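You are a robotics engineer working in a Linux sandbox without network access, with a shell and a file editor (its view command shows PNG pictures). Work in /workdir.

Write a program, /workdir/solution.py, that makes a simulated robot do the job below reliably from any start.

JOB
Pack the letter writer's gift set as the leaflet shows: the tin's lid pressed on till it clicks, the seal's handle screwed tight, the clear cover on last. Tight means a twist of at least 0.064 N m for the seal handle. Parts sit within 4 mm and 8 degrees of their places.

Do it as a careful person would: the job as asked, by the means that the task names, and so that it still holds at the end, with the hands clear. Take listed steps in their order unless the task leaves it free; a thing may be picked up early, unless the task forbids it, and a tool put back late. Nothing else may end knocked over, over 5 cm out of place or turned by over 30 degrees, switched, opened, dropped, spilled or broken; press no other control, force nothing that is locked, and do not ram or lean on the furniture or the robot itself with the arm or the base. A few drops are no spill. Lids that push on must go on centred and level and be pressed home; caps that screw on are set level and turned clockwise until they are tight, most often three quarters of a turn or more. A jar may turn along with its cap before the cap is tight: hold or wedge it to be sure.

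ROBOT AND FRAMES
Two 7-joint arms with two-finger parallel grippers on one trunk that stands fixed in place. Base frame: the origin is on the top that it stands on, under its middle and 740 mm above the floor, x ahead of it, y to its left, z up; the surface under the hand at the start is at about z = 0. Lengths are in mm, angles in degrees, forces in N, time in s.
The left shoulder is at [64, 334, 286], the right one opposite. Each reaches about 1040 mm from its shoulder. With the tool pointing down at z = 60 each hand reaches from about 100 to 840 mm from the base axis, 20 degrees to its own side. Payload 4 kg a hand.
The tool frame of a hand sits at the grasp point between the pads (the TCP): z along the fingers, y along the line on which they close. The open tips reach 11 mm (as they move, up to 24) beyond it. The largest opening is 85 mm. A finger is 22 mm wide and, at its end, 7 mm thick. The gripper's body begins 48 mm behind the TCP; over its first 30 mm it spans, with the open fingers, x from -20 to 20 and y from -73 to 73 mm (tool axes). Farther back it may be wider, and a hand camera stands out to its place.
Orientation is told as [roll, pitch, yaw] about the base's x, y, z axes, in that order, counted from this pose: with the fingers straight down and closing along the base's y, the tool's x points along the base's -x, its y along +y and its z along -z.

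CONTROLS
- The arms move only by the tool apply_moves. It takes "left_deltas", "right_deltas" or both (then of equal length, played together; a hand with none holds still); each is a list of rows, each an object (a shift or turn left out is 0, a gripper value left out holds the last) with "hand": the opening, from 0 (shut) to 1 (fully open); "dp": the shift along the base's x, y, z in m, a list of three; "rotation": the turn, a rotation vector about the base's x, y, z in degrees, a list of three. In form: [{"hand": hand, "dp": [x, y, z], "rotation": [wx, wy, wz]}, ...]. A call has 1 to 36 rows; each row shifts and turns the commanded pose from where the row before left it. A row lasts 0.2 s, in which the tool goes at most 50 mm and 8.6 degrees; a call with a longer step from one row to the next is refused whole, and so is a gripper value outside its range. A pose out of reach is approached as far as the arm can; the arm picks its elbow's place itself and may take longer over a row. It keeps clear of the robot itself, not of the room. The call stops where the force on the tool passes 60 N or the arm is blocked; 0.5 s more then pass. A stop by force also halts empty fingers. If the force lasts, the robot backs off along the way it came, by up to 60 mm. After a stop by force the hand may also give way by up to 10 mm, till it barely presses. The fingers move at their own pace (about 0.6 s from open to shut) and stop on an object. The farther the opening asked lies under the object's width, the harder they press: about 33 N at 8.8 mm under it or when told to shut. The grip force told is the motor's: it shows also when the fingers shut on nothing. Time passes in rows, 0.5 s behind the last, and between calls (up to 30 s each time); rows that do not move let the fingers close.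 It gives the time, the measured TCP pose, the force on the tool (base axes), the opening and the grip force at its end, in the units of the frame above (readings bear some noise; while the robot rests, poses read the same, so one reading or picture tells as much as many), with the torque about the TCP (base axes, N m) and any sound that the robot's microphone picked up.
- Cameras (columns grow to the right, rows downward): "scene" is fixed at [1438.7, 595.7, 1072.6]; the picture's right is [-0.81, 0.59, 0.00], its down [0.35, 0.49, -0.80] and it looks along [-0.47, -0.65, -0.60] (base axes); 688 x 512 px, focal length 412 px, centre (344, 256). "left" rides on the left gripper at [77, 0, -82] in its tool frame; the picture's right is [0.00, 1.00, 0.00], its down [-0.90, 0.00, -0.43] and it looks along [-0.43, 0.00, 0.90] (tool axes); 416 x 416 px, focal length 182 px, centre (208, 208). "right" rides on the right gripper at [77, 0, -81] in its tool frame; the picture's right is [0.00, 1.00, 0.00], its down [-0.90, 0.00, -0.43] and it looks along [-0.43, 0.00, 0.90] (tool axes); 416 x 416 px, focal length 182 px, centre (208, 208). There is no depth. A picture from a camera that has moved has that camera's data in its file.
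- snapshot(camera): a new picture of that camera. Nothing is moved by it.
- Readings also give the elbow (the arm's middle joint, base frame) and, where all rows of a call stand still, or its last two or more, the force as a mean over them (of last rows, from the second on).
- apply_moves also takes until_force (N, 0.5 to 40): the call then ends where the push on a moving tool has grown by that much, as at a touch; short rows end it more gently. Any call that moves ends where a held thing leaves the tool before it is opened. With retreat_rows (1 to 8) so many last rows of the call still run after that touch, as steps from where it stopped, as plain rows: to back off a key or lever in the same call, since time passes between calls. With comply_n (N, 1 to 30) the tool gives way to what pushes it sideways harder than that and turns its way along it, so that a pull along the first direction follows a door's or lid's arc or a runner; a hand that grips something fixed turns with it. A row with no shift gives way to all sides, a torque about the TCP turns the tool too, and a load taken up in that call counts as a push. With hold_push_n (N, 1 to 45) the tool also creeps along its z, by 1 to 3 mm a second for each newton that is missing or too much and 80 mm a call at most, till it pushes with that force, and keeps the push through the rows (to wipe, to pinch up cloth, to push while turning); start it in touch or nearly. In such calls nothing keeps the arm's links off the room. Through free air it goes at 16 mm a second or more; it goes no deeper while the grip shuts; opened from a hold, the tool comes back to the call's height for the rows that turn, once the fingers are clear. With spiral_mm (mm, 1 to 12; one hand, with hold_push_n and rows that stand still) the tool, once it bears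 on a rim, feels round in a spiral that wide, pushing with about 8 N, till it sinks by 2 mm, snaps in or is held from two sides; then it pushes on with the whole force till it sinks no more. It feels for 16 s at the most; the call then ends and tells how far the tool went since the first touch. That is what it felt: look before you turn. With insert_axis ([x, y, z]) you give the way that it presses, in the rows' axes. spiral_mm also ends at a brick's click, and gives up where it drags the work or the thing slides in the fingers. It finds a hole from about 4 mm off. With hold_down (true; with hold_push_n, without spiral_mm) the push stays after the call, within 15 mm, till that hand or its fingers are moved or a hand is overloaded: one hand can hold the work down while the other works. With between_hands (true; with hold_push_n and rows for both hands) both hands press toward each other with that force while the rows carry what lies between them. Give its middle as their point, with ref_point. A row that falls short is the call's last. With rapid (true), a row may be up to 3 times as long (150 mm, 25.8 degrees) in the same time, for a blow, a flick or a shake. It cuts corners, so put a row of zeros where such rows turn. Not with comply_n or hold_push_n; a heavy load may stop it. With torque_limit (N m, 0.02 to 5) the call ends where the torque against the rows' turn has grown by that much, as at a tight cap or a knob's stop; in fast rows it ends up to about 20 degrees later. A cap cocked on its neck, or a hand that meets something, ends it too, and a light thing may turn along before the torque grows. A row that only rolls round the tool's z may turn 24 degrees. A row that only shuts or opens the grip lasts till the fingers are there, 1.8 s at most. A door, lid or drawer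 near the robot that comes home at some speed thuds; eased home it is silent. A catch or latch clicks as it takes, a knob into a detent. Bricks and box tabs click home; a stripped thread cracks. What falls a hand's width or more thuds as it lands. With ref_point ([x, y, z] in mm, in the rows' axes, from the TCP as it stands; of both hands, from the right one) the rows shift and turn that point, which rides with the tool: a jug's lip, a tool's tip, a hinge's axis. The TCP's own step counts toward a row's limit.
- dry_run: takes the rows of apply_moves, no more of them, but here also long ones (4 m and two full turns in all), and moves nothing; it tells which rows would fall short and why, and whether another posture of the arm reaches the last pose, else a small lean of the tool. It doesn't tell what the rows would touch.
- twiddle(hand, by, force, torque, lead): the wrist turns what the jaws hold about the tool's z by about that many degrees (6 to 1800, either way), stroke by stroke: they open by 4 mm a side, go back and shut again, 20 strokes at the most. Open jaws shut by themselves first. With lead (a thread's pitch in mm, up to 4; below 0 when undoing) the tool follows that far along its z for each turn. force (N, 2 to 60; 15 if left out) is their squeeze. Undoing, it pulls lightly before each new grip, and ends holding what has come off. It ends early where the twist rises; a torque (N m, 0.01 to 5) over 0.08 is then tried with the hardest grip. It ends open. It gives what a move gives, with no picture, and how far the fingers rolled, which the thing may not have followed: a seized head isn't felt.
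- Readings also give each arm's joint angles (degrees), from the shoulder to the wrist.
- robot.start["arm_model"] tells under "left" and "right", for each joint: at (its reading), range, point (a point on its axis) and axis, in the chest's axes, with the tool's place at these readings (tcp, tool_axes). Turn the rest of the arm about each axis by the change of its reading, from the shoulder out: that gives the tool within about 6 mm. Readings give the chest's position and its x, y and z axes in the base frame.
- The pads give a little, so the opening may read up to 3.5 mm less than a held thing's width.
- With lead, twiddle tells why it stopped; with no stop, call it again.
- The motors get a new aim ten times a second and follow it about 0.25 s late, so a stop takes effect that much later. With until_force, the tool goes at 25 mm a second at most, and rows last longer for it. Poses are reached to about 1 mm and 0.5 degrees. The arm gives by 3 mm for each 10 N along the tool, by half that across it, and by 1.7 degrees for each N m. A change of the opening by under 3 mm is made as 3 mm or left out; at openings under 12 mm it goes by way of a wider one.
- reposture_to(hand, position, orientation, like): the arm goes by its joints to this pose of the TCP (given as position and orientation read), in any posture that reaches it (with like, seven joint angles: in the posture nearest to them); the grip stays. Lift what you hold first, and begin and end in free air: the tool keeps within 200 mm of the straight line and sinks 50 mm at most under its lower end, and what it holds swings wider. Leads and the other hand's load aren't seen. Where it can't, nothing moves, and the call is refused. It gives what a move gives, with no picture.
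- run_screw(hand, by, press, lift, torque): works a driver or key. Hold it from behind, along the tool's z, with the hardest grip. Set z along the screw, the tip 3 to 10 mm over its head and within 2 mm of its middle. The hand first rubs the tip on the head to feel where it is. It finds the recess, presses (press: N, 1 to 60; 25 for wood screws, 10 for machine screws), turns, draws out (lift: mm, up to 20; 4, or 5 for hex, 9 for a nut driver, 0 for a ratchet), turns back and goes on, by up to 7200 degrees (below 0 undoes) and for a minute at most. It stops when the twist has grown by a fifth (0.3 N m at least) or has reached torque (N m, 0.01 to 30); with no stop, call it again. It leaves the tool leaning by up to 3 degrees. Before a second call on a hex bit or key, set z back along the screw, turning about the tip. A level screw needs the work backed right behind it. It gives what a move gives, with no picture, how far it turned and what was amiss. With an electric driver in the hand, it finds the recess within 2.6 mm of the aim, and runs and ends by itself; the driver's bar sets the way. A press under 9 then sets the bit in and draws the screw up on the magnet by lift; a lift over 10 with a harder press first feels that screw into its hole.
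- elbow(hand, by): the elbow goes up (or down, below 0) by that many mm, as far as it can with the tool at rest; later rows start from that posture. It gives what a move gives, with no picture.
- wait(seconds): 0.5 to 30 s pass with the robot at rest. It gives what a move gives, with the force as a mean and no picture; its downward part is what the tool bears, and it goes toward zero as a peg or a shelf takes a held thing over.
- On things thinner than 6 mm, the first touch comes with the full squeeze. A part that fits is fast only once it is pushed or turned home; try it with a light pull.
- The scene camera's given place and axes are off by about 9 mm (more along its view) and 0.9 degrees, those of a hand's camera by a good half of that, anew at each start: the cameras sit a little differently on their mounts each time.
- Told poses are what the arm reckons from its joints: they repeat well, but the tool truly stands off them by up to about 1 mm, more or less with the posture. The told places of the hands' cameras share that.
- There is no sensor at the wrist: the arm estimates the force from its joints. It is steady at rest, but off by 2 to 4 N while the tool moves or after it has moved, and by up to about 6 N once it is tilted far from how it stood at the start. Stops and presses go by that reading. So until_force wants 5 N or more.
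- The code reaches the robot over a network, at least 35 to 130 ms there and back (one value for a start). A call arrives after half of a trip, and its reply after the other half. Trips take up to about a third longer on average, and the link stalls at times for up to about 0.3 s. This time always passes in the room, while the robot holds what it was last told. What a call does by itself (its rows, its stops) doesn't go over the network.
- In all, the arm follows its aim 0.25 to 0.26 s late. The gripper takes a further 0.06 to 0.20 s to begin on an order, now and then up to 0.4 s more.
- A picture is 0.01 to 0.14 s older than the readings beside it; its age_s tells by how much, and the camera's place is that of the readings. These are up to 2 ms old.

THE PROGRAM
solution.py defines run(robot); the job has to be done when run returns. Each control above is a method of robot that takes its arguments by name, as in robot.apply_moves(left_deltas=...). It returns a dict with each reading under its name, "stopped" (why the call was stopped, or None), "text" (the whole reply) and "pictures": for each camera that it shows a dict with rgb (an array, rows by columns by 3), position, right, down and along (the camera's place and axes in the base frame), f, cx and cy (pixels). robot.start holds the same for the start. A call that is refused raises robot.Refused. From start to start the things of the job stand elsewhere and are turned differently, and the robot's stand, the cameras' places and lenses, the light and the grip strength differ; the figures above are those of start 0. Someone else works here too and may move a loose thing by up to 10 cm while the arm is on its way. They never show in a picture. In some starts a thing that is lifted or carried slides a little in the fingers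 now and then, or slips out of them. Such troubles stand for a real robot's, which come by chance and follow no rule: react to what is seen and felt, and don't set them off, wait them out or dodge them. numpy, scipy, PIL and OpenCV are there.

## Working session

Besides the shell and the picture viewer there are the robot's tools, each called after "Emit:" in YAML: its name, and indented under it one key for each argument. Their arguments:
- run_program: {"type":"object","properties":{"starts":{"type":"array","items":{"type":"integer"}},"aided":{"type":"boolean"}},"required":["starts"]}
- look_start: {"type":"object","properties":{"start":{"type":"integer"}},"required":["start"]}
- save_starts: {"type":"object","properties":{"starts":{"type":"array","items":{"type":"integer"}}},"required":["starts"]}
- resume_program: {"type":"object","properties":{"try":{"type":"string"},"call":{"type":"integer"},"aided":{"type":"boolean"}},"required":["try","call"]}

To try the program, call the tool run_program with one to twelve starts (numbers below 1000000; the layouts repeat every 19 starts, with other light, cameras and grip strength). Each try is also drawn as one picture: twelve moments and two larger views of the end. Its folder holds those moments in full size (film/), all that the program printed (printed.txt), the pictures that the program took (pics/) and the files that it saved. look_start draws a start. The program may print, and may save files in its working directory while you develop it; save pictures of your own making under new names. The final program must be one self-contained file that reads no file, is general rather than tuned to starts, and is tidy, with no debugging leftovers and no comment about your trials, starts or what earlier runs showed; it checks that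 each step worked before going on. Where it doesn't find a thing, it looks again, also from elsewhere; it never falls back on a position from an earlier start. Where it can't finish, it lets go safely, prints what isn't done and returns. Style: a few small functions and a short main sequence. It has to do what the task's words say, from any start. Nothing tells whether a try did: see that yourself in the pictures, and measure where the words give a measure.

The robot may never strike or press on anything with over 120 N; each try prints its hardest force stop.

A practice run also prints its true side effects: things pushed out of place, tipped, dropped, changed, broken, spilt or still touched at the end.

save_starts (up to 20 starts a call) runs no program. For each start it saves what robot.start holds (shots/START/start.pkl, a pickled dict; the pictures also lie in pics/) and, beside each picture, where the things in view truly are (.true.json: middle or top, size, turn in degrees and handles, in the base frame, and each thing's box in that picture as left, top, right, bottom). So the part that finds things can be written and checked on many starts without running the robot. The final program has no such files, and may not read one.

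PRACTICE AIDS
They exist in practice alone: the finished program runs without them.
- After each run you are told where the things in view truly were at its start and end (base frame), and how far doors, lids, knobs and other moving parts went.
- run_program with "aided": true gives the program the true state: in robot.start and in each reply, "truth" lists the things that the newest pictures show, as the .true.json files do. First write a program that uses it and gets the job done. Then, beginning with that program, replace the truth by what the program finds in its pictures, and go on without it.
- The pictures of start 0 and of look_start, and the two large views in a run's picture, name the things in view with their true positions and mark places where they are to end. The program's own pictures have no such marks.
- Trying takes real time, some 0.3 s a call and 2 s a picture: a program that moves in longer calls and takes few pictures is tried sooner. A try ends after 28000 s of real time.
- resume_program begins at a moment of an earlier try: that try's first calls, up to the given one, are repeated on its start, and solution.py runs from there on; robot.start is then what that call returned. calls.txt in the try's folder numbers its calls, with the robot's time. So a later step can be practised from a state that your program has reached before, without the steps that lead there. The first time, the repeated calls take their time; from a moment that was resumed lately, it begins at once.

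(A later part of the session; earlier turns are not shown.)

```bash
cd /workdir/dev; cat p5_plan.py p6_job.py; cat main.py rec.py
```

```text
# ---------------------------------------------------------------- free room and ways through it

MARGIN_COSTS = {14.0: 0.0, 8.0: 0.4, 4.0: 1.6, 1.5: 5.0}
HEADROOM, TALLEST = 15.0, 280.0


class Terrain:
    """The height of all that stands on the table, as one map for each margin kept round things."""
    CORNER, CELLS = np.array([-400, -1000]), (1600, 2000)

    def __init__(self, bench, leave_out=()):
        solids = bench.fixtures() + [solid + [0, 0, 1.5] for part in bench.known() if part not in leave_out
                                     for solid in part.solids()]
        self.unknown = max([part.shape.size[2] + 2.0 for part in bench.missing()], default=0.0)
        if bench.leaflet is None:
            self.unknown = TALLEST
        else:
            beyond = apply(bench.tray, block(900, 300, TALLEST) + [0, WORK_AREA[1][1] + 195, 0])
            solids += [bench.tray_solid(), bench.post_solid(), beyond]
        self.maps = {margin: np.zeros(self.CELLS, np.float32) for margin in MARGIN_COSTS}
        for solid in sorted(solids, key=lambda solid: solid[:, 2].max()):
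            hull = cv2.convexHull(np.round((solid[:, :2] - self.CORNER)[:, ::-1] * 8).astype(np.int32))
            for margin, heights in self.maps.items():
                cv2.fillConvexPoly(heights, hull, solid[:, 2].max(), shift=3)
                cv2.polylines(heights, [hull], True, solid[:, 2].max(), round(2 * margin), shift=3)

    def lack(self, points, margin=14.0, floor=0.0):
        """How far the points have to rise to be on top of everything."""
        rows, columns = np.clip(np.round(points[:, :2] - self.CORNER), 0, np.subtract(self.CELLS, 1)).astype(int).T
        return np.max(np.maximum(self.maps[margin][rows, columns], floor) - points[:, 2])

    def cramp(self, hand, pose, opening):
        """How tight it is for the hand at a pose; infinite where it would touch."""
        points = hand.hull(pose, opening)
        return next((cost for margin, cost in MARGIN_COSTS.items() if self.lack(points, margin) < 0), np.inf)

    def safe_height(self, hand, pose, load):
        """How high the tool has to travel here; an empty hand keeps above where any small part might be."""
        points = hand.hull(pose, load.width if load else hand.jaws)
        if load:
            length, width, height = load.part.shape.size
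            sides = [np.linspace(-size / 2, size / 2, int(size / 20) + 2) for size in (length, width)]
            points = np.vstack([points, apply(pose @ load.hold, lattice(*sides, (0, 0.7 * height)))])
        return pose[2, 3] + HEADROOM + self.lack(points, floor=max(self.unknown, 0.0 if load else 50.0))

    def hover(self, hand, pose, load=None):
        return at_height(pose, max(self.safe_height(hand, pose, load), pose[2, 3]))

    def routes(self, hand, start, goal, load=None):
        """Ways straight up, across and straight down to the goal, the shortest and lowest first."""
        found = []
        for bulge in (0, 70, -70, 150, -150, 250):
            poses = hand.swing(start, goal, bulge, CAREFUL if load else BRISK)
            heights = maximum_filter1d([self.safe_height(hand, pose, load) for pose in poses], 3)
            heights = np.minimum(np.maximum.accumulate(heights), np.maximum.accumulate(heights[::-1])[::-1])
            poses = [at_height(pose, max(height, pose[2, 3])) for pose, height in zip(poses, heights)]
            if all(map(hand.reaches, poses[1:])):
                way = [*poses[:1] * 2 * bool(poses[0][2, 3] > start[2, 3] + 1), *poses[1:],
                       *[poses[-1], goal] * bool(poses[-1][2, 3] > goal[2, 3] + 0.01)]
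                length = sum(np.linalg.norm((b - a)[:3, 3]) for a, b in itertools.pairwise([start, *way]))
                found.append((length + 4 * bool(load) * heights.mean(), way))
        return [way for _, way in sorted(found, key=lambda option: option[0])]


def make_way(bench, hand=None):
    """Sends all hands but the given one back to their own sides."""
    for other in bench.hands:
        if other is not hand and np.linalg.norm((other.pose - other.home)[:3, 3]) > 10:
            follow(other, Terrain(bench).routes(other, other.aim, other.home))


def follow(hand, routes):
    way = next(filter(hand.can_follow, routes), None)
    if way is None:
        raise Trouble(f"the {hand.side} hand has no way there")
    hand.move(*way)


def travel(bench, hand, goal):
    make_way(bench, hand)
    follow(hand, Terrain(bench).routes(hand, hand.aim, goal))


def carry(bench, hand, target):
    """Brings the held part over a pose, clear of all that is there."""
    terrain = Terrain(bench, [hand.load.part])
    goal = terrain.hover(hand, target @ inv(hand.load.hold), hand.load)
    follow(hand, terrain.routes(hand, hand.aim, goal, hand.load))


def look_at(bench, spot, height, hands=None, yaw=None):
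    """A picture of a spot from above, with the tool at about the given height and yaw."""
    terrain, options = Terrain(bench), []
    for hand, rise, turn, slant in itertools.product(hands or bench.hands, (0, 40, 90), range(-180, 180, 20), (0, 60)):
        pose = frame(*spot[:2], height + rise, (yaw or 0.0) + turn) @ frame(CAMERA_AHEAD - slant) @ DOWN
        cost = hand.strain(pose) + rise / 40 + slant / 30 + gap(hand.pose, pose) / 500
        if np.isfinite(cost) and terrain.safe_height(hand, pose, None) < pose[2, 3] + 6:
            options.append((cost + (yaw is not None) * abs(turn) / 40, hand, pose))
    for _, hand, pose in sorted(options, key=lambda option: option[0])[:10]:
        make_way(bench, hand)
        way = next(filter(hand.can_follow, terrain.routes(hand, hand.aim, pose)[:2]), None)
        if way:
            hand.move(*way)
            return hand.look()
    raise Trouble("no hand can look there")


# ---------------------------------------------------------------- choosing a grip

@dataclass
class Plan:
    hand: Hand
    grasp: np.ndarray       # the tool's pose
    width: float
    target: np.ndarray      # the part's pose at the end
    direct: bool            # whether that is its place in the tray


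def grasps(part):
    """Tool poses that take the part between the pads, as (cost, pose, width)."""
    shape, pose = part.shape, part.pose
    if is_upright(pose):
        yaws = range(0, 360, 90 if len(shape.widths) > 1 else 30)
        sides = [(heading(pose[:, 0]) + yaw, shape.widths[yaw // 90 % len(shape.widths)]) for yaw in yaws]
        middle, leans = apply(pose, [0, 0, shape.pinch + 5]), (0, -15, 15, -30, 30)
        tips = middle[2] - 5
    else:
        sides = [(heading(pose[:, 2]) + yaw, shape.widths[0]) for yaw in (0, 180)]
        middle, leans = apply(pose, [0, 0, shape.waist]), (-50, -42, -34, -26, -12, 0, 12, 26, 40, 50, 60)
        tips = middle[2] - min(shape.widths[0] / 2 - 1.5, 11)
    for (yaw, width), lean, shallower in itertools.product(sides, leans, (0, 3.5)):
        depth = (middle[2] - tips - shallower - 11 * np.sin(np.radians(abs(lean)))) / np.cos(np.radians(lean))
        cost = 2 * (shallower + width / min(shape.widths)) + is_upright(pose) * abs(lean) / 5
        yield cost, frame(*middle, yaw, lean) @ DOWN @ frame(z=depth - tip_reach(width)), width


def over_tray(pose, width):
    """The tool pose, raised if need be so that the fingertips stay off the tray's top."""
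    return shifted(pose, z=max(TRAY_TOP + 1.3 - apply(pose, finger_points(width))[:, 2].min(), 0.0))


def ranked_plans(bench, part, hands, targets, direct):
    """All ways to take the part to one of the targets, the best first."""
    around, there = Terrain(bench, [part]), Terrain(bench, [part, *bench.beneath(part) * direct])
    steepest = 5 if direct and part.shape is HANDLE else 35 if direct else 66
    found = []
    for hand, (cost, grasp, width) in itertools.product(hands, grasps(part)):
        cost += max(hand.strain(grasp), hand.strain(shifted(grasp, z=100))) + gap(hand.pose, grasp) / 1000
        cost += around.cramp(hand, grasp, width + 10)
        cost += 2 * sum(plan.hand is hand and np.abs(plan.grasp - grasp)[:3, :3].max() < 0.2 for plan in part.failed)
        for target in targets if np.isfinite(cost) else ():
            end = target @ inv(part.pose) @ grasp
            end = over_tray(end, width) if direct else end
            yaw, lean, roll = tool_angles(end)
            if abs(roll) < 25 and abs(lean) < steepest and np.isfinite(hand.strain(end)):
                extra = hand.strain(end) + there.cramp(hand, end, width + 6) + gap(grasp, end) / 500 + abs(roll) / 3
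                extra += max(abs(lean), abs(tool_angles(grasp)[1])) / 10 + abs(wrap(yaw - tool_angles(grasp)[0])) / 300
                found.append((cost + extra, Plan(hand, grasp, width, target, direct)))
    return [plan for cost, plan in sorted(found, key=lambda option: option[0]) if np.isfinite(cost)]


def is_feasible(bench, part, plan):
    """Whether the arm can go through the whole of a plan."""
    hand, hold, terrain = plan.hand, inv(plan.grasp) @ part.pose, Terrain(bench, [part])
    make_way(bench, hand)
    there = terrain.routes(hand, hand.aim, plan.grasp)
    onward = terrain.routes(hand, plan.grasp, plan.target @ inv(hold), Load(part, plan.width, hold, hold))
    return bool(there and onward) and hand.can_follow(there[0] + onward[0])


def free_spots(bench, part):
    """Roomy spots on the table between the part and the tray."""
    terrain, radius = Terrain(bench, [part]), max(part.shape.size[:2]) / 2 + 22
    disc = np.vstack([ring(share * radius, 1.0) for share in (0.2, 0.6, 1.0)])
    spots = [spot for spot in apply(bench.tray, lattice(np.arange(-60, 181, 30), np.arange(-270, 391, 30), [0]))
             if terrain.lack(spot + disc) < 0]
    spots.sort(key=lambda spot: np.linalg.norm(spot - part.middle()) + np.linalg.norm(spot - bench.tray[:3, 3]))
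    return spots[:18:3]


def options(bench, part, hands, stage):
    """A choice of plans that bring the part into its place (stage 0), or to a free spot, upright (1) or as it lies (2)."""
    if stage == 0:
        turns = part.shape.turns or 12
        return ranked_plans(bench, part, hands, [bench.place(part) @ frame(yaw=360 * i / turns) for i in range(turns)], True)[:8]
    attitude = np.eye(4)
    if stage == 2:
        attitude = shifted(part.pose, *-part.middle()[:2], -np.vstack(part.solids())[:, 2].min())
    targets = [frame(*spot, yaw) @ attitude for spot in free_spots(bench, part) for yaw in range(0, 360, 45)]
    return ranked_plans(bench, part, hands, targets, False)[:60:4]


def plan_move(bench, part, hands=None):
    """The most useful move that the arm can make and that leads on to the next."""
    for stage in (0, 1) if is_upright(part.pose) else (1, 2):
        for plan in options(bench, part, hands or bench.hands, stage):
            leads_on = stage == 0 or options(bench, replace(part, pose=plan.target), bench.hands, stage - 1)
            if leads_on and is_feasible(bench, part, plan):
                return plan
    part.lose()
    raise Trouble("no hand can take it where it lies")

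# ---------------------------------------------------------------- looking round

RIMS_FITTING = 0.5

# Spots in the tray's frame, with the tool's height: to calibrate from, to see it all, and to search closely.
CALIBRATION = (40, -80, 170), (60, 90, 200), (0, 0, 110), (30, -70, 170)
OVERVIEW = (100, -300, 220), (130, -30, 220), (110, 220, 220), (80, 400, 220), (-110, 330, 220)
COMBING = [(x, y, 160) for x in (200, 30, -170) for y in range(-400, 500, 210)[::1 if x != 30 else -1]]


def looks(bench, spots, hands=None, yaws=itertools.repeat(None)):
    """Pictures of those of the spots (x, y and the tool's height) that a hand can look at."""
    for spot, yaw in zip(spots, yaws):
        with suppress(Trouble):
            yield look_at(bench, spot, spot[2], hands, yaw)


def refit_tray(bench, view, enough=RIMS_FITTING):
    """Follows the tray if it has shifted a little; tells whether the picture shows it there."""
    solids = [apply(part.pose, solid) for part in bench.known() for solid in part.shape.solids] + [bench.post_solid()]
    fits = []
    for change in lattice((0, -5, 5), (0, -5, 5), (0, -3, 3)):
        fits.append(fit_tray([view], nudged(bench.tray, level_change(*change)), (4, 2.5, 1.5), hiding=solids))
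        if fits[-1][2] > 0.75:
            break
    tray, _, share = max(fits, key=lambda fit: fit[2])
    if share > enough:
        bench.move_tray(tray)
    return share > enough


def find_tray(bench, views):
    """Finds the tray wherever it is, in the given pictures or else from higher up; returns the picture."""
    before = bench.tray
    for view in itertools.chain(views, looks(bench, [(x, y, 330) for x in (430, 600) for y in (-100, 150, -330)])):
        bench.move_tray(search_tray(view))
        if refit_tray(bench, view, RIMS_FITTING if view.hand.mount.any() else 0.3):
            return view
        bench.move_tray(before)
    raise Trouble("the tray is nowhere to be seen")


def calibrate(bench, hand):
    """Finds how the hand's camera sits, from views of the tray with the wrist turned different ways."""
    for rise in (0, 20, 50):
        outward = heading(bench.tray[:3, 3] - hand.shoulder) + 180.0
        yaws = outward + np.copysign(1, hand.last_joint) * np.array([100, 35, -30, -95])
        spots = apply(bench.tray, np.multiply(CALIBRATION, [1, -np.sign(hand.shoulder[1]), 1]))
        views = list(looks(bench, spots + [0, 0, rise], [hand], yaws))
        if len(views) > 1:
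            tray, mount, share = fit_tray(views, bench.tray, (10, 8, 5, 3, 2, 1.5), hand.mount)
            if share > 0.7:
                bench.tray, hand.mount, hand.table_colour = tray, mount, table_colour(views, tray)
                return views
        find_tray(bench, reversed(views))
    raise Trouble(f"the {hand.side} camera could not be calibrated")


def get_bearings(bench, pictures):
    """Finds the tray and the leaflet, calibrates both cameras and looks for all parts."""
    view = find_tray(bench, [View(pictures[hand.side], hand) for hand in reversed(bench.hands)])
    view.hand.table_colour = table_colour([view], bench.tray)
    bench.leaflet = find_leaflet([view], bench.tray)
    views = [view for hand in bench.hands for view in calibrate(bench, hand)]
    bench.leaflet = find_leaflet(views, bench.tray)
    search(bench, bench.parts)


def search(bench, parts):
    """Looks for parts round where they last were, then over the whole table, then more closely."""
    last = [part.last_seen for part in parts if part.last_seen is not None]
    nearby = [[*spot[:2] + side * bench.tray[:2, 1], 140] for spot in last for side in (-45, 45)]
    views = []
    for spots in (nearby, apply(bench.tray, OVERVIEW), apply(bench.tray, COMBING)):
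        views += looks(bench, spots)
        if views:
            find_parts(bench, bench.missing(), views)
            if any(bench.beside_tray(spot) < 50 and spot[2] > TRAY_TOP for spot in last):
                refit_tray(bench, views[0])
                find_parts(bench, [part for part in parts if part.pose is None], views, on_tray=True)
        if all(part.pose is not None for part in parts):
            return


def is_on_tray(bench, part):
    return bench.beside_tray(part.middle()) < 25 and np.vstack(part.solids())[:, 2].min() > 5


def look_closely(bench, part, plan):
    """Measures the part and its neighbours from straight above."""
    expected = part.middle()
    view = look_at(bench, expected, 150 if part.shape is COVER else 75 + expected[2], [plan.hand], tool_angles(plan.grasp)[0])
    if is_on_tray(bench, part):
        part.pose = fit_part([Sight(view, part, hiding(bench, part, True))], part.pose, RESTING)
        return
    near = [other for other in bench.known() if not other.packed and np.linalg.norm(other.middle() - expected) < 150
            and Sight(view, other, hiding(bench, other)).shown(other.pose) > 0.7]
    find_parts(bench, near + bench.missing(), [view])
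    if part.pose is None or np.linalg.norm(part.middle() - expected) > 20:
        raise Trouble("it is not where it was")


# ---------------------------------------------------------------- handling a part

ATTEMPTS = 7
THREAD = 1000.0     # degrees that the handle turns, at least, before it is tight
NUDGES = (0, 0), (1, 0), (-1, 0), (0, 1), (0, -1), (2, 0), (-2, 0)


def sighted(bench, hand, part):
    """The part's pose in a new picture from where the hand is."""
    sight = Sight(hand.look(), part, hiding(bench, part, is_on_tray(bench, part)))
    pose = fit_part([sight], part.pose, RESTING)
    if sight.shown(pose) < 0.4:
        return part.pose
    if sight.likeness(pose) < 0.4:
        part.lose()
        raise Trouble("it is no longer there")
    return pose


def pick(bench, part, plan):
    """Takes the part, making sure that it is still there and that the fingers have it."""
    hand, measured = plan.hand, part.pose
    hand.jaws = plan.width + 10
    tips = apply(plan.grasp, finger_points(plan.width))[:, 2].min()
    travel(bench, hand, shifted(plan.grasp, z=np.vstack(part.solids())[:, 2].max() + 8 - tips))
    part.pose = sighted(bench, hand, part)
    if np.linalg.norm(part.middle() - part.middle(measured)) > 4.5:
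        raise Trouble("it has moved")
    if hand.feel(plan.grasp) > 3:
        raise Trouble("something is in the fingers' way")
    hand.grip(plan.width - 9)
    if not -5 < hand.opening - plan.width < 3:
        raise Trouble("the fingers missed it")
    pictured = inv(hand.pose) @ sighted(bench, hand, part)
    hold = inv(plan.grasp) @ measured
    hold[::2, 3] = (inv(hand.pose) @ measured)[::2, 3]
    if part.shape is COVER or abs(pictured[0, 3] - hold[0, 3]) > 2.5:
        hold = pictured if part.shape is COVER else shifted(hold, pictured[0, 3] - hold[0, 3])
    hand.load = Load(part, plan.width, hold, pictured)


def follow_slide(hand, view):
    """The held part's pose, by how far it has slid in the fingers and, for the cover, turned."""
    load = hand.load
    before = hand.pose @ load.pictured
    now = fit_part([Sight(view, load.part)], before, GRIPPED)
    twist = wrap(heading(now[:, 0]) - heading(before[:, 0])) * (load.part.shape is COVER)
    return shifted(hand.pose @ load.hold, z=min(now[2, 3] - before[2, 3], 0.0)) @ frame(yaw=twist)


def insert(bench, hand, target):
    """Lowers the held part into its place; where it meets a rim, lifts it, looks again and tries a little aside."""
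    load, target = hand.load, inv(bench.tray) @ target
    carry(bench, hand, bench.tray @ target)
    above, deepest = hand.aim[2, 3], (target @ inv(load.hold))[2, 3] - 3
    for nudge in NUDGES:
        view = hand.look()
        if not refit_tray(bench, view):
            raise Trouble("the tray is not where it was")
        end = bench.tray @ target @ inv(follow_slide(hand, view)) @ hand.pose @ frame(*nudge)
        if hand.feel(at_height(end, above - 5)) < 2:
            hand.feel(over_tray(at_height(end, deepest), load.width))
        if hand.pose[2, 3] - end[2, 3] < load.part.shape.slack:
            return
        hand.move(at_height(hand.aim, above))
    raise Trouble("it does not go in")


def set_down(bench, hand, target):
    """Stands the held part at a pose and lets go."""
    carry(bench, hand, target)
    hand.feel(shifted(target, z=-3) @ inv(hand.load.hold))
    part = hand.load.part
    let_go(bench, hand)
    part.pose = target


def let_go(bench, hand):
    """Opens the fingers a little and lifts them clear."""
    hand.load = None
    if hand.jaws < hand.opening + 3:
        hand.grip(hand.opening + 6)
    hand.move(Terrain(bench).hover(hand, shifted(hand.aim, z=15)))


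def screw_tight(hand):
    """Turns the held handle until the twist is well past tight; a stop before the thread's end is tried again."""
    hand.load, turned, was_tight = None, 0.0, False
    for _ in range(5):
        text = hand.call("twiddle", hand=hand.side, by=1440, force=15, torque=0.1, lead=1.0)["text"]
        hand.aim, hand.jaws = hand.pose, hand.opening
        rolled, tight = float(re.search(r"rolled: ([-\d.]+)", text)[1]), "rose to the torque" in text
        turned += rolled
        if tight and (turned > THREAD or was_tight and rolled < 20):
            return
        was_tight = tight
    raise Trouble("it does not get tight")


def press_home(bench, hand, lid):
    """Presses on the lid's middle with the shut fingertips, harder and harder, until it clicks."""
    hand.grip(0)
    top = frame(*bench.place(lid)[:2, 3], lid.place[2] + lid.shape.size[2] + tip_reach(0), tool_angles(hand.aim)[0]) @ DOWN
    hand.move(shifted(top, z=10))
    hand.feel(shifted(top, z=-6))
    for force in (15, 25, 35, 45):
        if not hand.clicked:
            hand.play([hand.aim] * 10, hold_push_n=force)
    hand.play([shifted(hand.aim, z=40)])
    hand.aim = hand.pose
    if not hand.clicked:
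        raise Trouble("it does not click")


def sits_in_place(bench, hand, part):
    """Whether a picture from where the hand is shows the part in its place."""
    view = hand.look()
    before = bench.tray
    refit_tray(bench, view)
    part.pose = bench.tray @ inv(before) @ part.pose
    sight = Sight(view, part, [bench.post_solid()] * (part.shape is ROLL), max(TRAY_TOP - part.place[2], 0.0))
    return sight.likeness(part.pose, spill=0.0) > LIKE_ENOUGH


def put_in(bench, part, plan):
    """Seats the held part, fastens it if it is the handle or the lid, and checks it."""
    hand, origin, seat = plan.hand, part.pose, inv(bench.tray) @ plan.target
    hand.clicked = False
    try:
        insert(bench, hand, plan.target)
    except Trouble:
        if hand.load:
            set_down(bench, hand, origin)
            find_tray(bench, looks(bench, apply(bench.tray, [(0, 0, 220)])))
        raise
    part.pose = bench.tray @ seat
    if part.shape is HANDLE:
        screw_tight(hand)
        part.pose = shifted(part.pose, z=-3)
    let_go(bench, hand)
    if part.shape is LID:
        press_home(bench, hand, part)
    part.packed = sits_in_place(bench, hand, part)
    if not part.packed:
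        part.lose()
        raise Trouble("it does not sit in its place")


def free_hands(bench):
    """Sets down whatever a hand still holds, and lifts the fingers from among the things."""
    for hand in bench.hands:
        if hand.load:
            with suppress(Trouble):
                hand.feel(shifted(hand.aim, z=-hand.load.part.pose[2, 3] - 3))
        if hand.load or Terrain(bench).safe_height(hand, hand.aim, None) > hand.aim[2, 3] + 10:
            let_go(bench, hand)


def pack(bench, part):
    """Finds the part and brings it to its place, by way of a free spot if it must be stood up or passed on."""
    for _ in range(ATTEMPTS):
        if part.packed or not all(other.packed for other in bench.beneath(part)):
            return
        plan = None
        try:
            free_hands(bench)
            if part.pose is None:
                search(bench, [part])
            if part.pose is None:
                return print(f"{part.name}: not found")
            plan = plan_move(bench, part)
            look_closely(bench, part, plan)
            plan = plan_move(bench, part, [plan.hand])
            pick(bench, part, plan)
            if plan.direct:
                put_in(bench, part, plan)
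            else:
                set_down(bench, plan.hand, plan.target)
        except Trouble as trouble:
            print(f"{part.name}: {trouble}")
            if plan and part.pose is not None:
                part.failed.append(plan)


def run(robot):
    bench = Bench([Hand(robot, side) for side in ("left", "right")])
    *contents, cover = bench.parts
    try:
        get_bearings(bench, robot.start["pictures"])
        for part in contents * 2:
            pack(bench, part)
        if all(part.packed for part in contents):
            pack(bench, cover)
        free_hands(bench)
        make_way(bench)
    except Trouble as trouble:
        print(trouble)
    undone = [part.name for part in bench.parts if not part.packed]
    print("Not packed: " + ", ".join(undone) if undone else "The gift set is packed.")

import rec as _rec, traceback as _tb, time as _time
_log=_rec.log; _R={}
def _err(part,pose=None):
    t=_R['r'].truth.get(part.name); pose=part.pose if pose is None else pose
    if t is None or pose is None: return None
    d=part.middle(pose)-np.array(t['centre']); sh=part.shape; a=0
    if t['tilt']<20 and sh.turns: a=wrap((heading(pose[:,0])-t['yaw']-(90 if sh in (STICK,COVER) else 0))*sh.turns)/sh.turns
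    return np.r_[d,a].round(1).tolist(), t['tilt']
def _wrap(name,after=None,tag=None):
    f=globals()[name]
    def g(*a,**k):
        r=_R['r']; old=r.tag
        if tag: r.tag=tag
        try: out=f(*a,**k)
        finally: r.tag=old
        if after: after(out,*a,**k)
        return out
    globals()[name]=g
_wrap('calibrate',lambda o,b,h:_log('CAL',h.side,h.mount.round(2),b.tray[:2,3].round(2),round(heading(b.tray[:,0]),2),0),'cal')
_wrap('search',lambda o,b,ps:_log('SEARCH',*[f'\n     {p.name} {_err(p)}' for p in ps]),'survey')
_wrap('fit_tray',lambda o,*a,**k:_log('   tray',o[0][:2,3].round(1),round(heading(o[0][:,0]),2),'share',round(o[2],2)))
_wrap('plan_move',lambda o,b,p,*a:_log('PLAN',p.name,o.hand.side,'w',o.width,'direct',o.direct,tool_angles(o.grasp).round(0),o.grasp[:3,3].round(1)))
_wrap('look_closely',lambda o,b,p,pl:_log('   close',p.name,_err(p)),'close')
_wrap('sighted',lambda o,b,h,p:_log('   sighted',_err(p,o)),'sighted')
_wrap('pick',lambda o,b,p,pl:_log('   hold',pl.hand.load.hold[:3,3].round(1),'pictured',pl.hand.load.pictured[:3,3].round(1)))
_wrap('follow_slide',lambda o,h,v:_log('   slide',round((h.pose@h.load.hold)[2,3]-o[2,3],1),_err(h.load.part,o)))
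_wrap('insert',None,'above')
_wrap('sits_in_place',lambda o,b,h,p:_log('   SITS',p.name,o,_err(p)),'placed')
_like=Sight.likeness
def _likeness(s,pose,spill=1.5):
    out=_like(s,pose,spill)
    if _R['r'].tag in('sighted','placed'): _log('   like',round(out,2),'shown',round(s.shown(pose),2))
    return out
Sight.likeness=_likeness
_feel=Hand.feel
def _f(s,pose):
    out=_feel(s,pose); _log('   felt',(s.pose-pose)[:3,3].round(1)); return out
Hand.feel=_f
_print=print
def print(*a): _print(*a); _log('PRINT',*a)
_run=run
def run(robot):
    _R['r']=_rec.Rec(robot)
    try: _run(_R['r'])
    except Exception: _log(_tb.format_exc()); raise
import pickle, time, numpy as np
def log(*a):
    with open('log.txt','a') as f: print(*a,file=f)
class Rec:
    """Development wrapper: logs calls and keeps the truth beside each picture."""
    def __init__(s,r): s.r=r; s.start=r.start; s.Refused=r.Refused; s.truth={}; s.meta=[]; s.tag=''; s.n=0; s.last=r.start; s.upd(r.start); s.t0=time.time()
    def upd(s,rep):
        for t in rep.get('truth') or []: s.truth[t['name'].replace('small ','')]=t
    def __getattr__(s,name):
        f=getattr(s.r,name)
        def g(**kw):
            t=time.time()
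            try: rep=f(**kw)
            except s.Refused as e: log('REFUSED',name,e); raise
            s.upd(rep)
            if name!='dry_run': s.n+=1
            if name=='snapshot':
                c=kw['camera']; s.meta.append(dict(tag=s.tag,side=c,n=s.n,truth=dict(s.truth),rep={k:v for k,v in s.last.items() if k not in('pictures','truth','text')},pic={k:v for k,v in rep['pictures'][c].items() if k!='rgb'}))
                pickle.dump(s.meta,open('meta.pkl','wb')); log(f'#{s.n} snap {len(s.meta)-1} {c} {s.tag}')
            elif name=='dry_run': log('   dry',list(kw)[0][:5],rep['text'][:260].replace('\n',' | '),f'{time.time()-t:.1f}')
            else:
                s.last=rep
                side=kw.get('hand') or ('left' if 'left_deltas' in kw else 'right'); rows=kw.get(side+'_deltas',[])
                extra=[l for l in rep['text'].split('\n') if not l.startswith(('left','right','chest','clock'))]
                log(f"#{s.n} [{rep['clock']:.0f}|{time.time()-s.t0:.0f}] {name[:5]} {side} n={len(rows)} { {k:v for k,v in kw.items() if 'deltas' not in k and k!='hand'} or ''} p={rep[side+'_position']} o={rep[side+'_orientation']} F={rep[side+'_wrist_force']} op={rep[side+'_opening']} g={rep[side+'_gripper_force']} q={[round(q) for q in rep[side+'_joint angles']]} {' | '.join(extra)}")
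            return rep
        return g
```

```bash
cd /workdir; ls runs | tail -20; cat dev/brief.sh; cat dev/ed.py; cat dev/data.py; grep -h "PRINT" runs/013*/log.txt runs/013*/*/log.txt 2>/dev/null | head -60
```

```text
003_start0
004_start0
005_start0
006_start0
007_start0
008_start0
009_start15
009_start4
009_start9
010_start0
010_start15
010_start7
011_start0
012_start0
013_start11
013_start14
013_start17
013_start2
013_start4
013_start8
grep -v -E '^(#|   dry)' $1/log.txt | cut -c1-200 | awk '/^PLAN/{printf "\n%s",$0;next} /^(PRINT|CAL|SEARCH|Trace)/{printf "\n%s",$0;next} {sub(/^ +/,""); printf " ; %s",$0}' | sed 's/np.float64//g; s/  */ /g; s/\[ /[/g; s/, /,/g'
def sub(f,a,b,n=1):
    s=open('/workdir/dev/'+f).read(); assert s.count(a)>=1,(f,a); assert n!=1 or s.count(a)==1,(f,a,s.count(a)); open('/workdir/dev/'+f,'w').write(s.replace(a,b))
def func(f,name,new,end=None):
    import re
    s=open('/workdir/dev/'+f).read(); m=re.search(r'^( *)def '+name+r'\(',s,re.M); ind=m.group(1)
    e=re.compile(r'\n+(?= {0,%d}\S)'%len(ind)).search(s,s.index('\n',m.start())+1)
    j=e.start() if e else len(s.rstrip('\n'))
    open('/workdir/dev/'+f,'w').write(s[:m.start()]+new.strip('\n')+s[j:])
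import glob,pickle,types
from lib import *
from PIL import Image
import u
class H: pass
def mkhand(side,rep,mount):
    h=H(); r,p,y=rep[side+'_orientation']; h.pose=frame(*rep[side+'_position'],y,p,r)@DOWN; h.opening=rep[side+'_opening']; h.mount=np.array(mount,float); h.side=side; h.shoulder=np.array([60,330 if side=="left" else -330,286.]); return h
def cals(run):
    out={}
    for l in open(f'{run}/log.txt'):
        if l.startswith('CAL'):
            w=l.replace('[',' ').replace(']',' ').split(); n=[float(x) for x in w[2:]]
            out[w[1]]=(np.array(n[:6]),frame(n[6],n[7],0,n[8]))
    return out
def load_run(run,pick=lambda m:True):
    run=glob.glob(f'/workdir/runs/{run}*')[0]
    f=sorted((x for x in glob.glob(run+'/pics/*.png') if '/000_' not in x),key=lambda x:int(x.split('/')[-1].split('_')[0])); meta=pickle.load(open(run+'/meta.pkl','rb')); c=cals(run); V=[]
    for k,(x,m) in enumerate(zip(f,meta)):
        if not pick(m): continue
        v=View(dict(m['pic'],rgb=np.array(Image.open(x).convert('RGB'))),mkhand(m['side'],m['rep'],c[m['side']][0])); v.meta=m; v.file=x; v.k=k; v.tray=c[m['side']][1]; V.append(v)
    for side in c:
        W=[View(dict(m['pic'],rgb=np.array(Image.open(x).convert('RGB'))),mkhand(side,m['rep'],c[side][0])) for x,m in zip(f,meta) if m['tag']=='cal' and m['side']==side]
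        col=table_colour(W,c[side][1])
        for v in V:
            if v.hand.side==side: v.hand.table_colour=col
    return V
def start_views(s):
    st=u.load(s); return [View(st['pictures'][k],mkhand(k,st,np.zeros(6))) for k in ('left','right')]
def tpose(t,part):
    c=np.array(t['centre']); h=t['size'][2]; yaw=t['yaw']+(90 if part.shape in (STICK,COVER) else 0)
    if t['tilt']<20: return frame(c[0],c[1],t['foot_top_z'][0],yaw)
    return frame(*c,yaw,-t['tilt'])@frame(z=-h/2)
def tile(ims,out,cols,scale=1,labels=None):
    ims=[cv2.resize(np.clip(i,0,255).astype(np.uint8),None,fx=scale,fy=scale,interpolation=cv2.INTER_CUBIC if scale>1 else cv2.INTER_AREA) for i in ims]
    h=max(i.shape[0] for i in ims); w=max(i.shape[1] for i in ims); S=np.zeros((-(-len(ims)//cols)*h,cols*w,3),np.uint8)
    for k,i in enumerate(ims):
        if i.ndim==2: i=np.dstack([i]*3)
        i=np.ascontiguousarray(i)
        if labels: cv2.putText(i,str(labels[k]),(2,12),0,0.42,(255,255,0),1)
        S[k//cols*h:k//cols*h+i.shape[0],k%cols*w:k%cols*w+i.shape[1]]=i
    Image.fromarray(S).save('/workdir/pics/'+out)
def mkbench(V):
    b=Bench([mkhand(s,u.load(0),np.zeros(6)) for s in ('left','right')]); b.tray=V[-1].tray; b.leaflet=find_leaflet([v for v in V if v.meta['tag']=='cal'],b.tray); return b
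def err(part,t):
    T=tpose(t,part); d=part.middle()-np.array(t['centre']); sh=part.shape
    if t['tilt']>20 or tilt(part.pose)>20: a=np.degrees(np.arccos(np.clip(T[:3,2]@part.pose[:3,2],-1,1)))
    elif sh.turns: a=wrap((heading(part.pose[:,0])-heading(T[:,0]))*sh.turns)/sh.turns
    else: a=0
    return np.r_[d,a]
PRINT The gift set is packed.
PRINT black ink bottle: it slipped out of the fingers
PRINT black ink bottle: it slipped out of the fingers
PRINT black ink bottle: it does not go in
PRINT black ink bottle: it has moved
PRINT black ink bottle: it has moved
PRINT yellow tape roll: it slipped out of the fingers
PRINT The gift set is packed.
PRINT The gift set is packed.
PRINT red wax stick: it is no longer there
PRINT black ink bottle: it slipped out of the fingers
PRINT The gift set is packed.
PRINT white wax stick: it is no longer there
PRINT tin lid: it slipped out of the fingers
PRINT The gift set is packed.
PRINT gold wax stick: it slipped out of the fingers
PRINT The gift set is packed.
```

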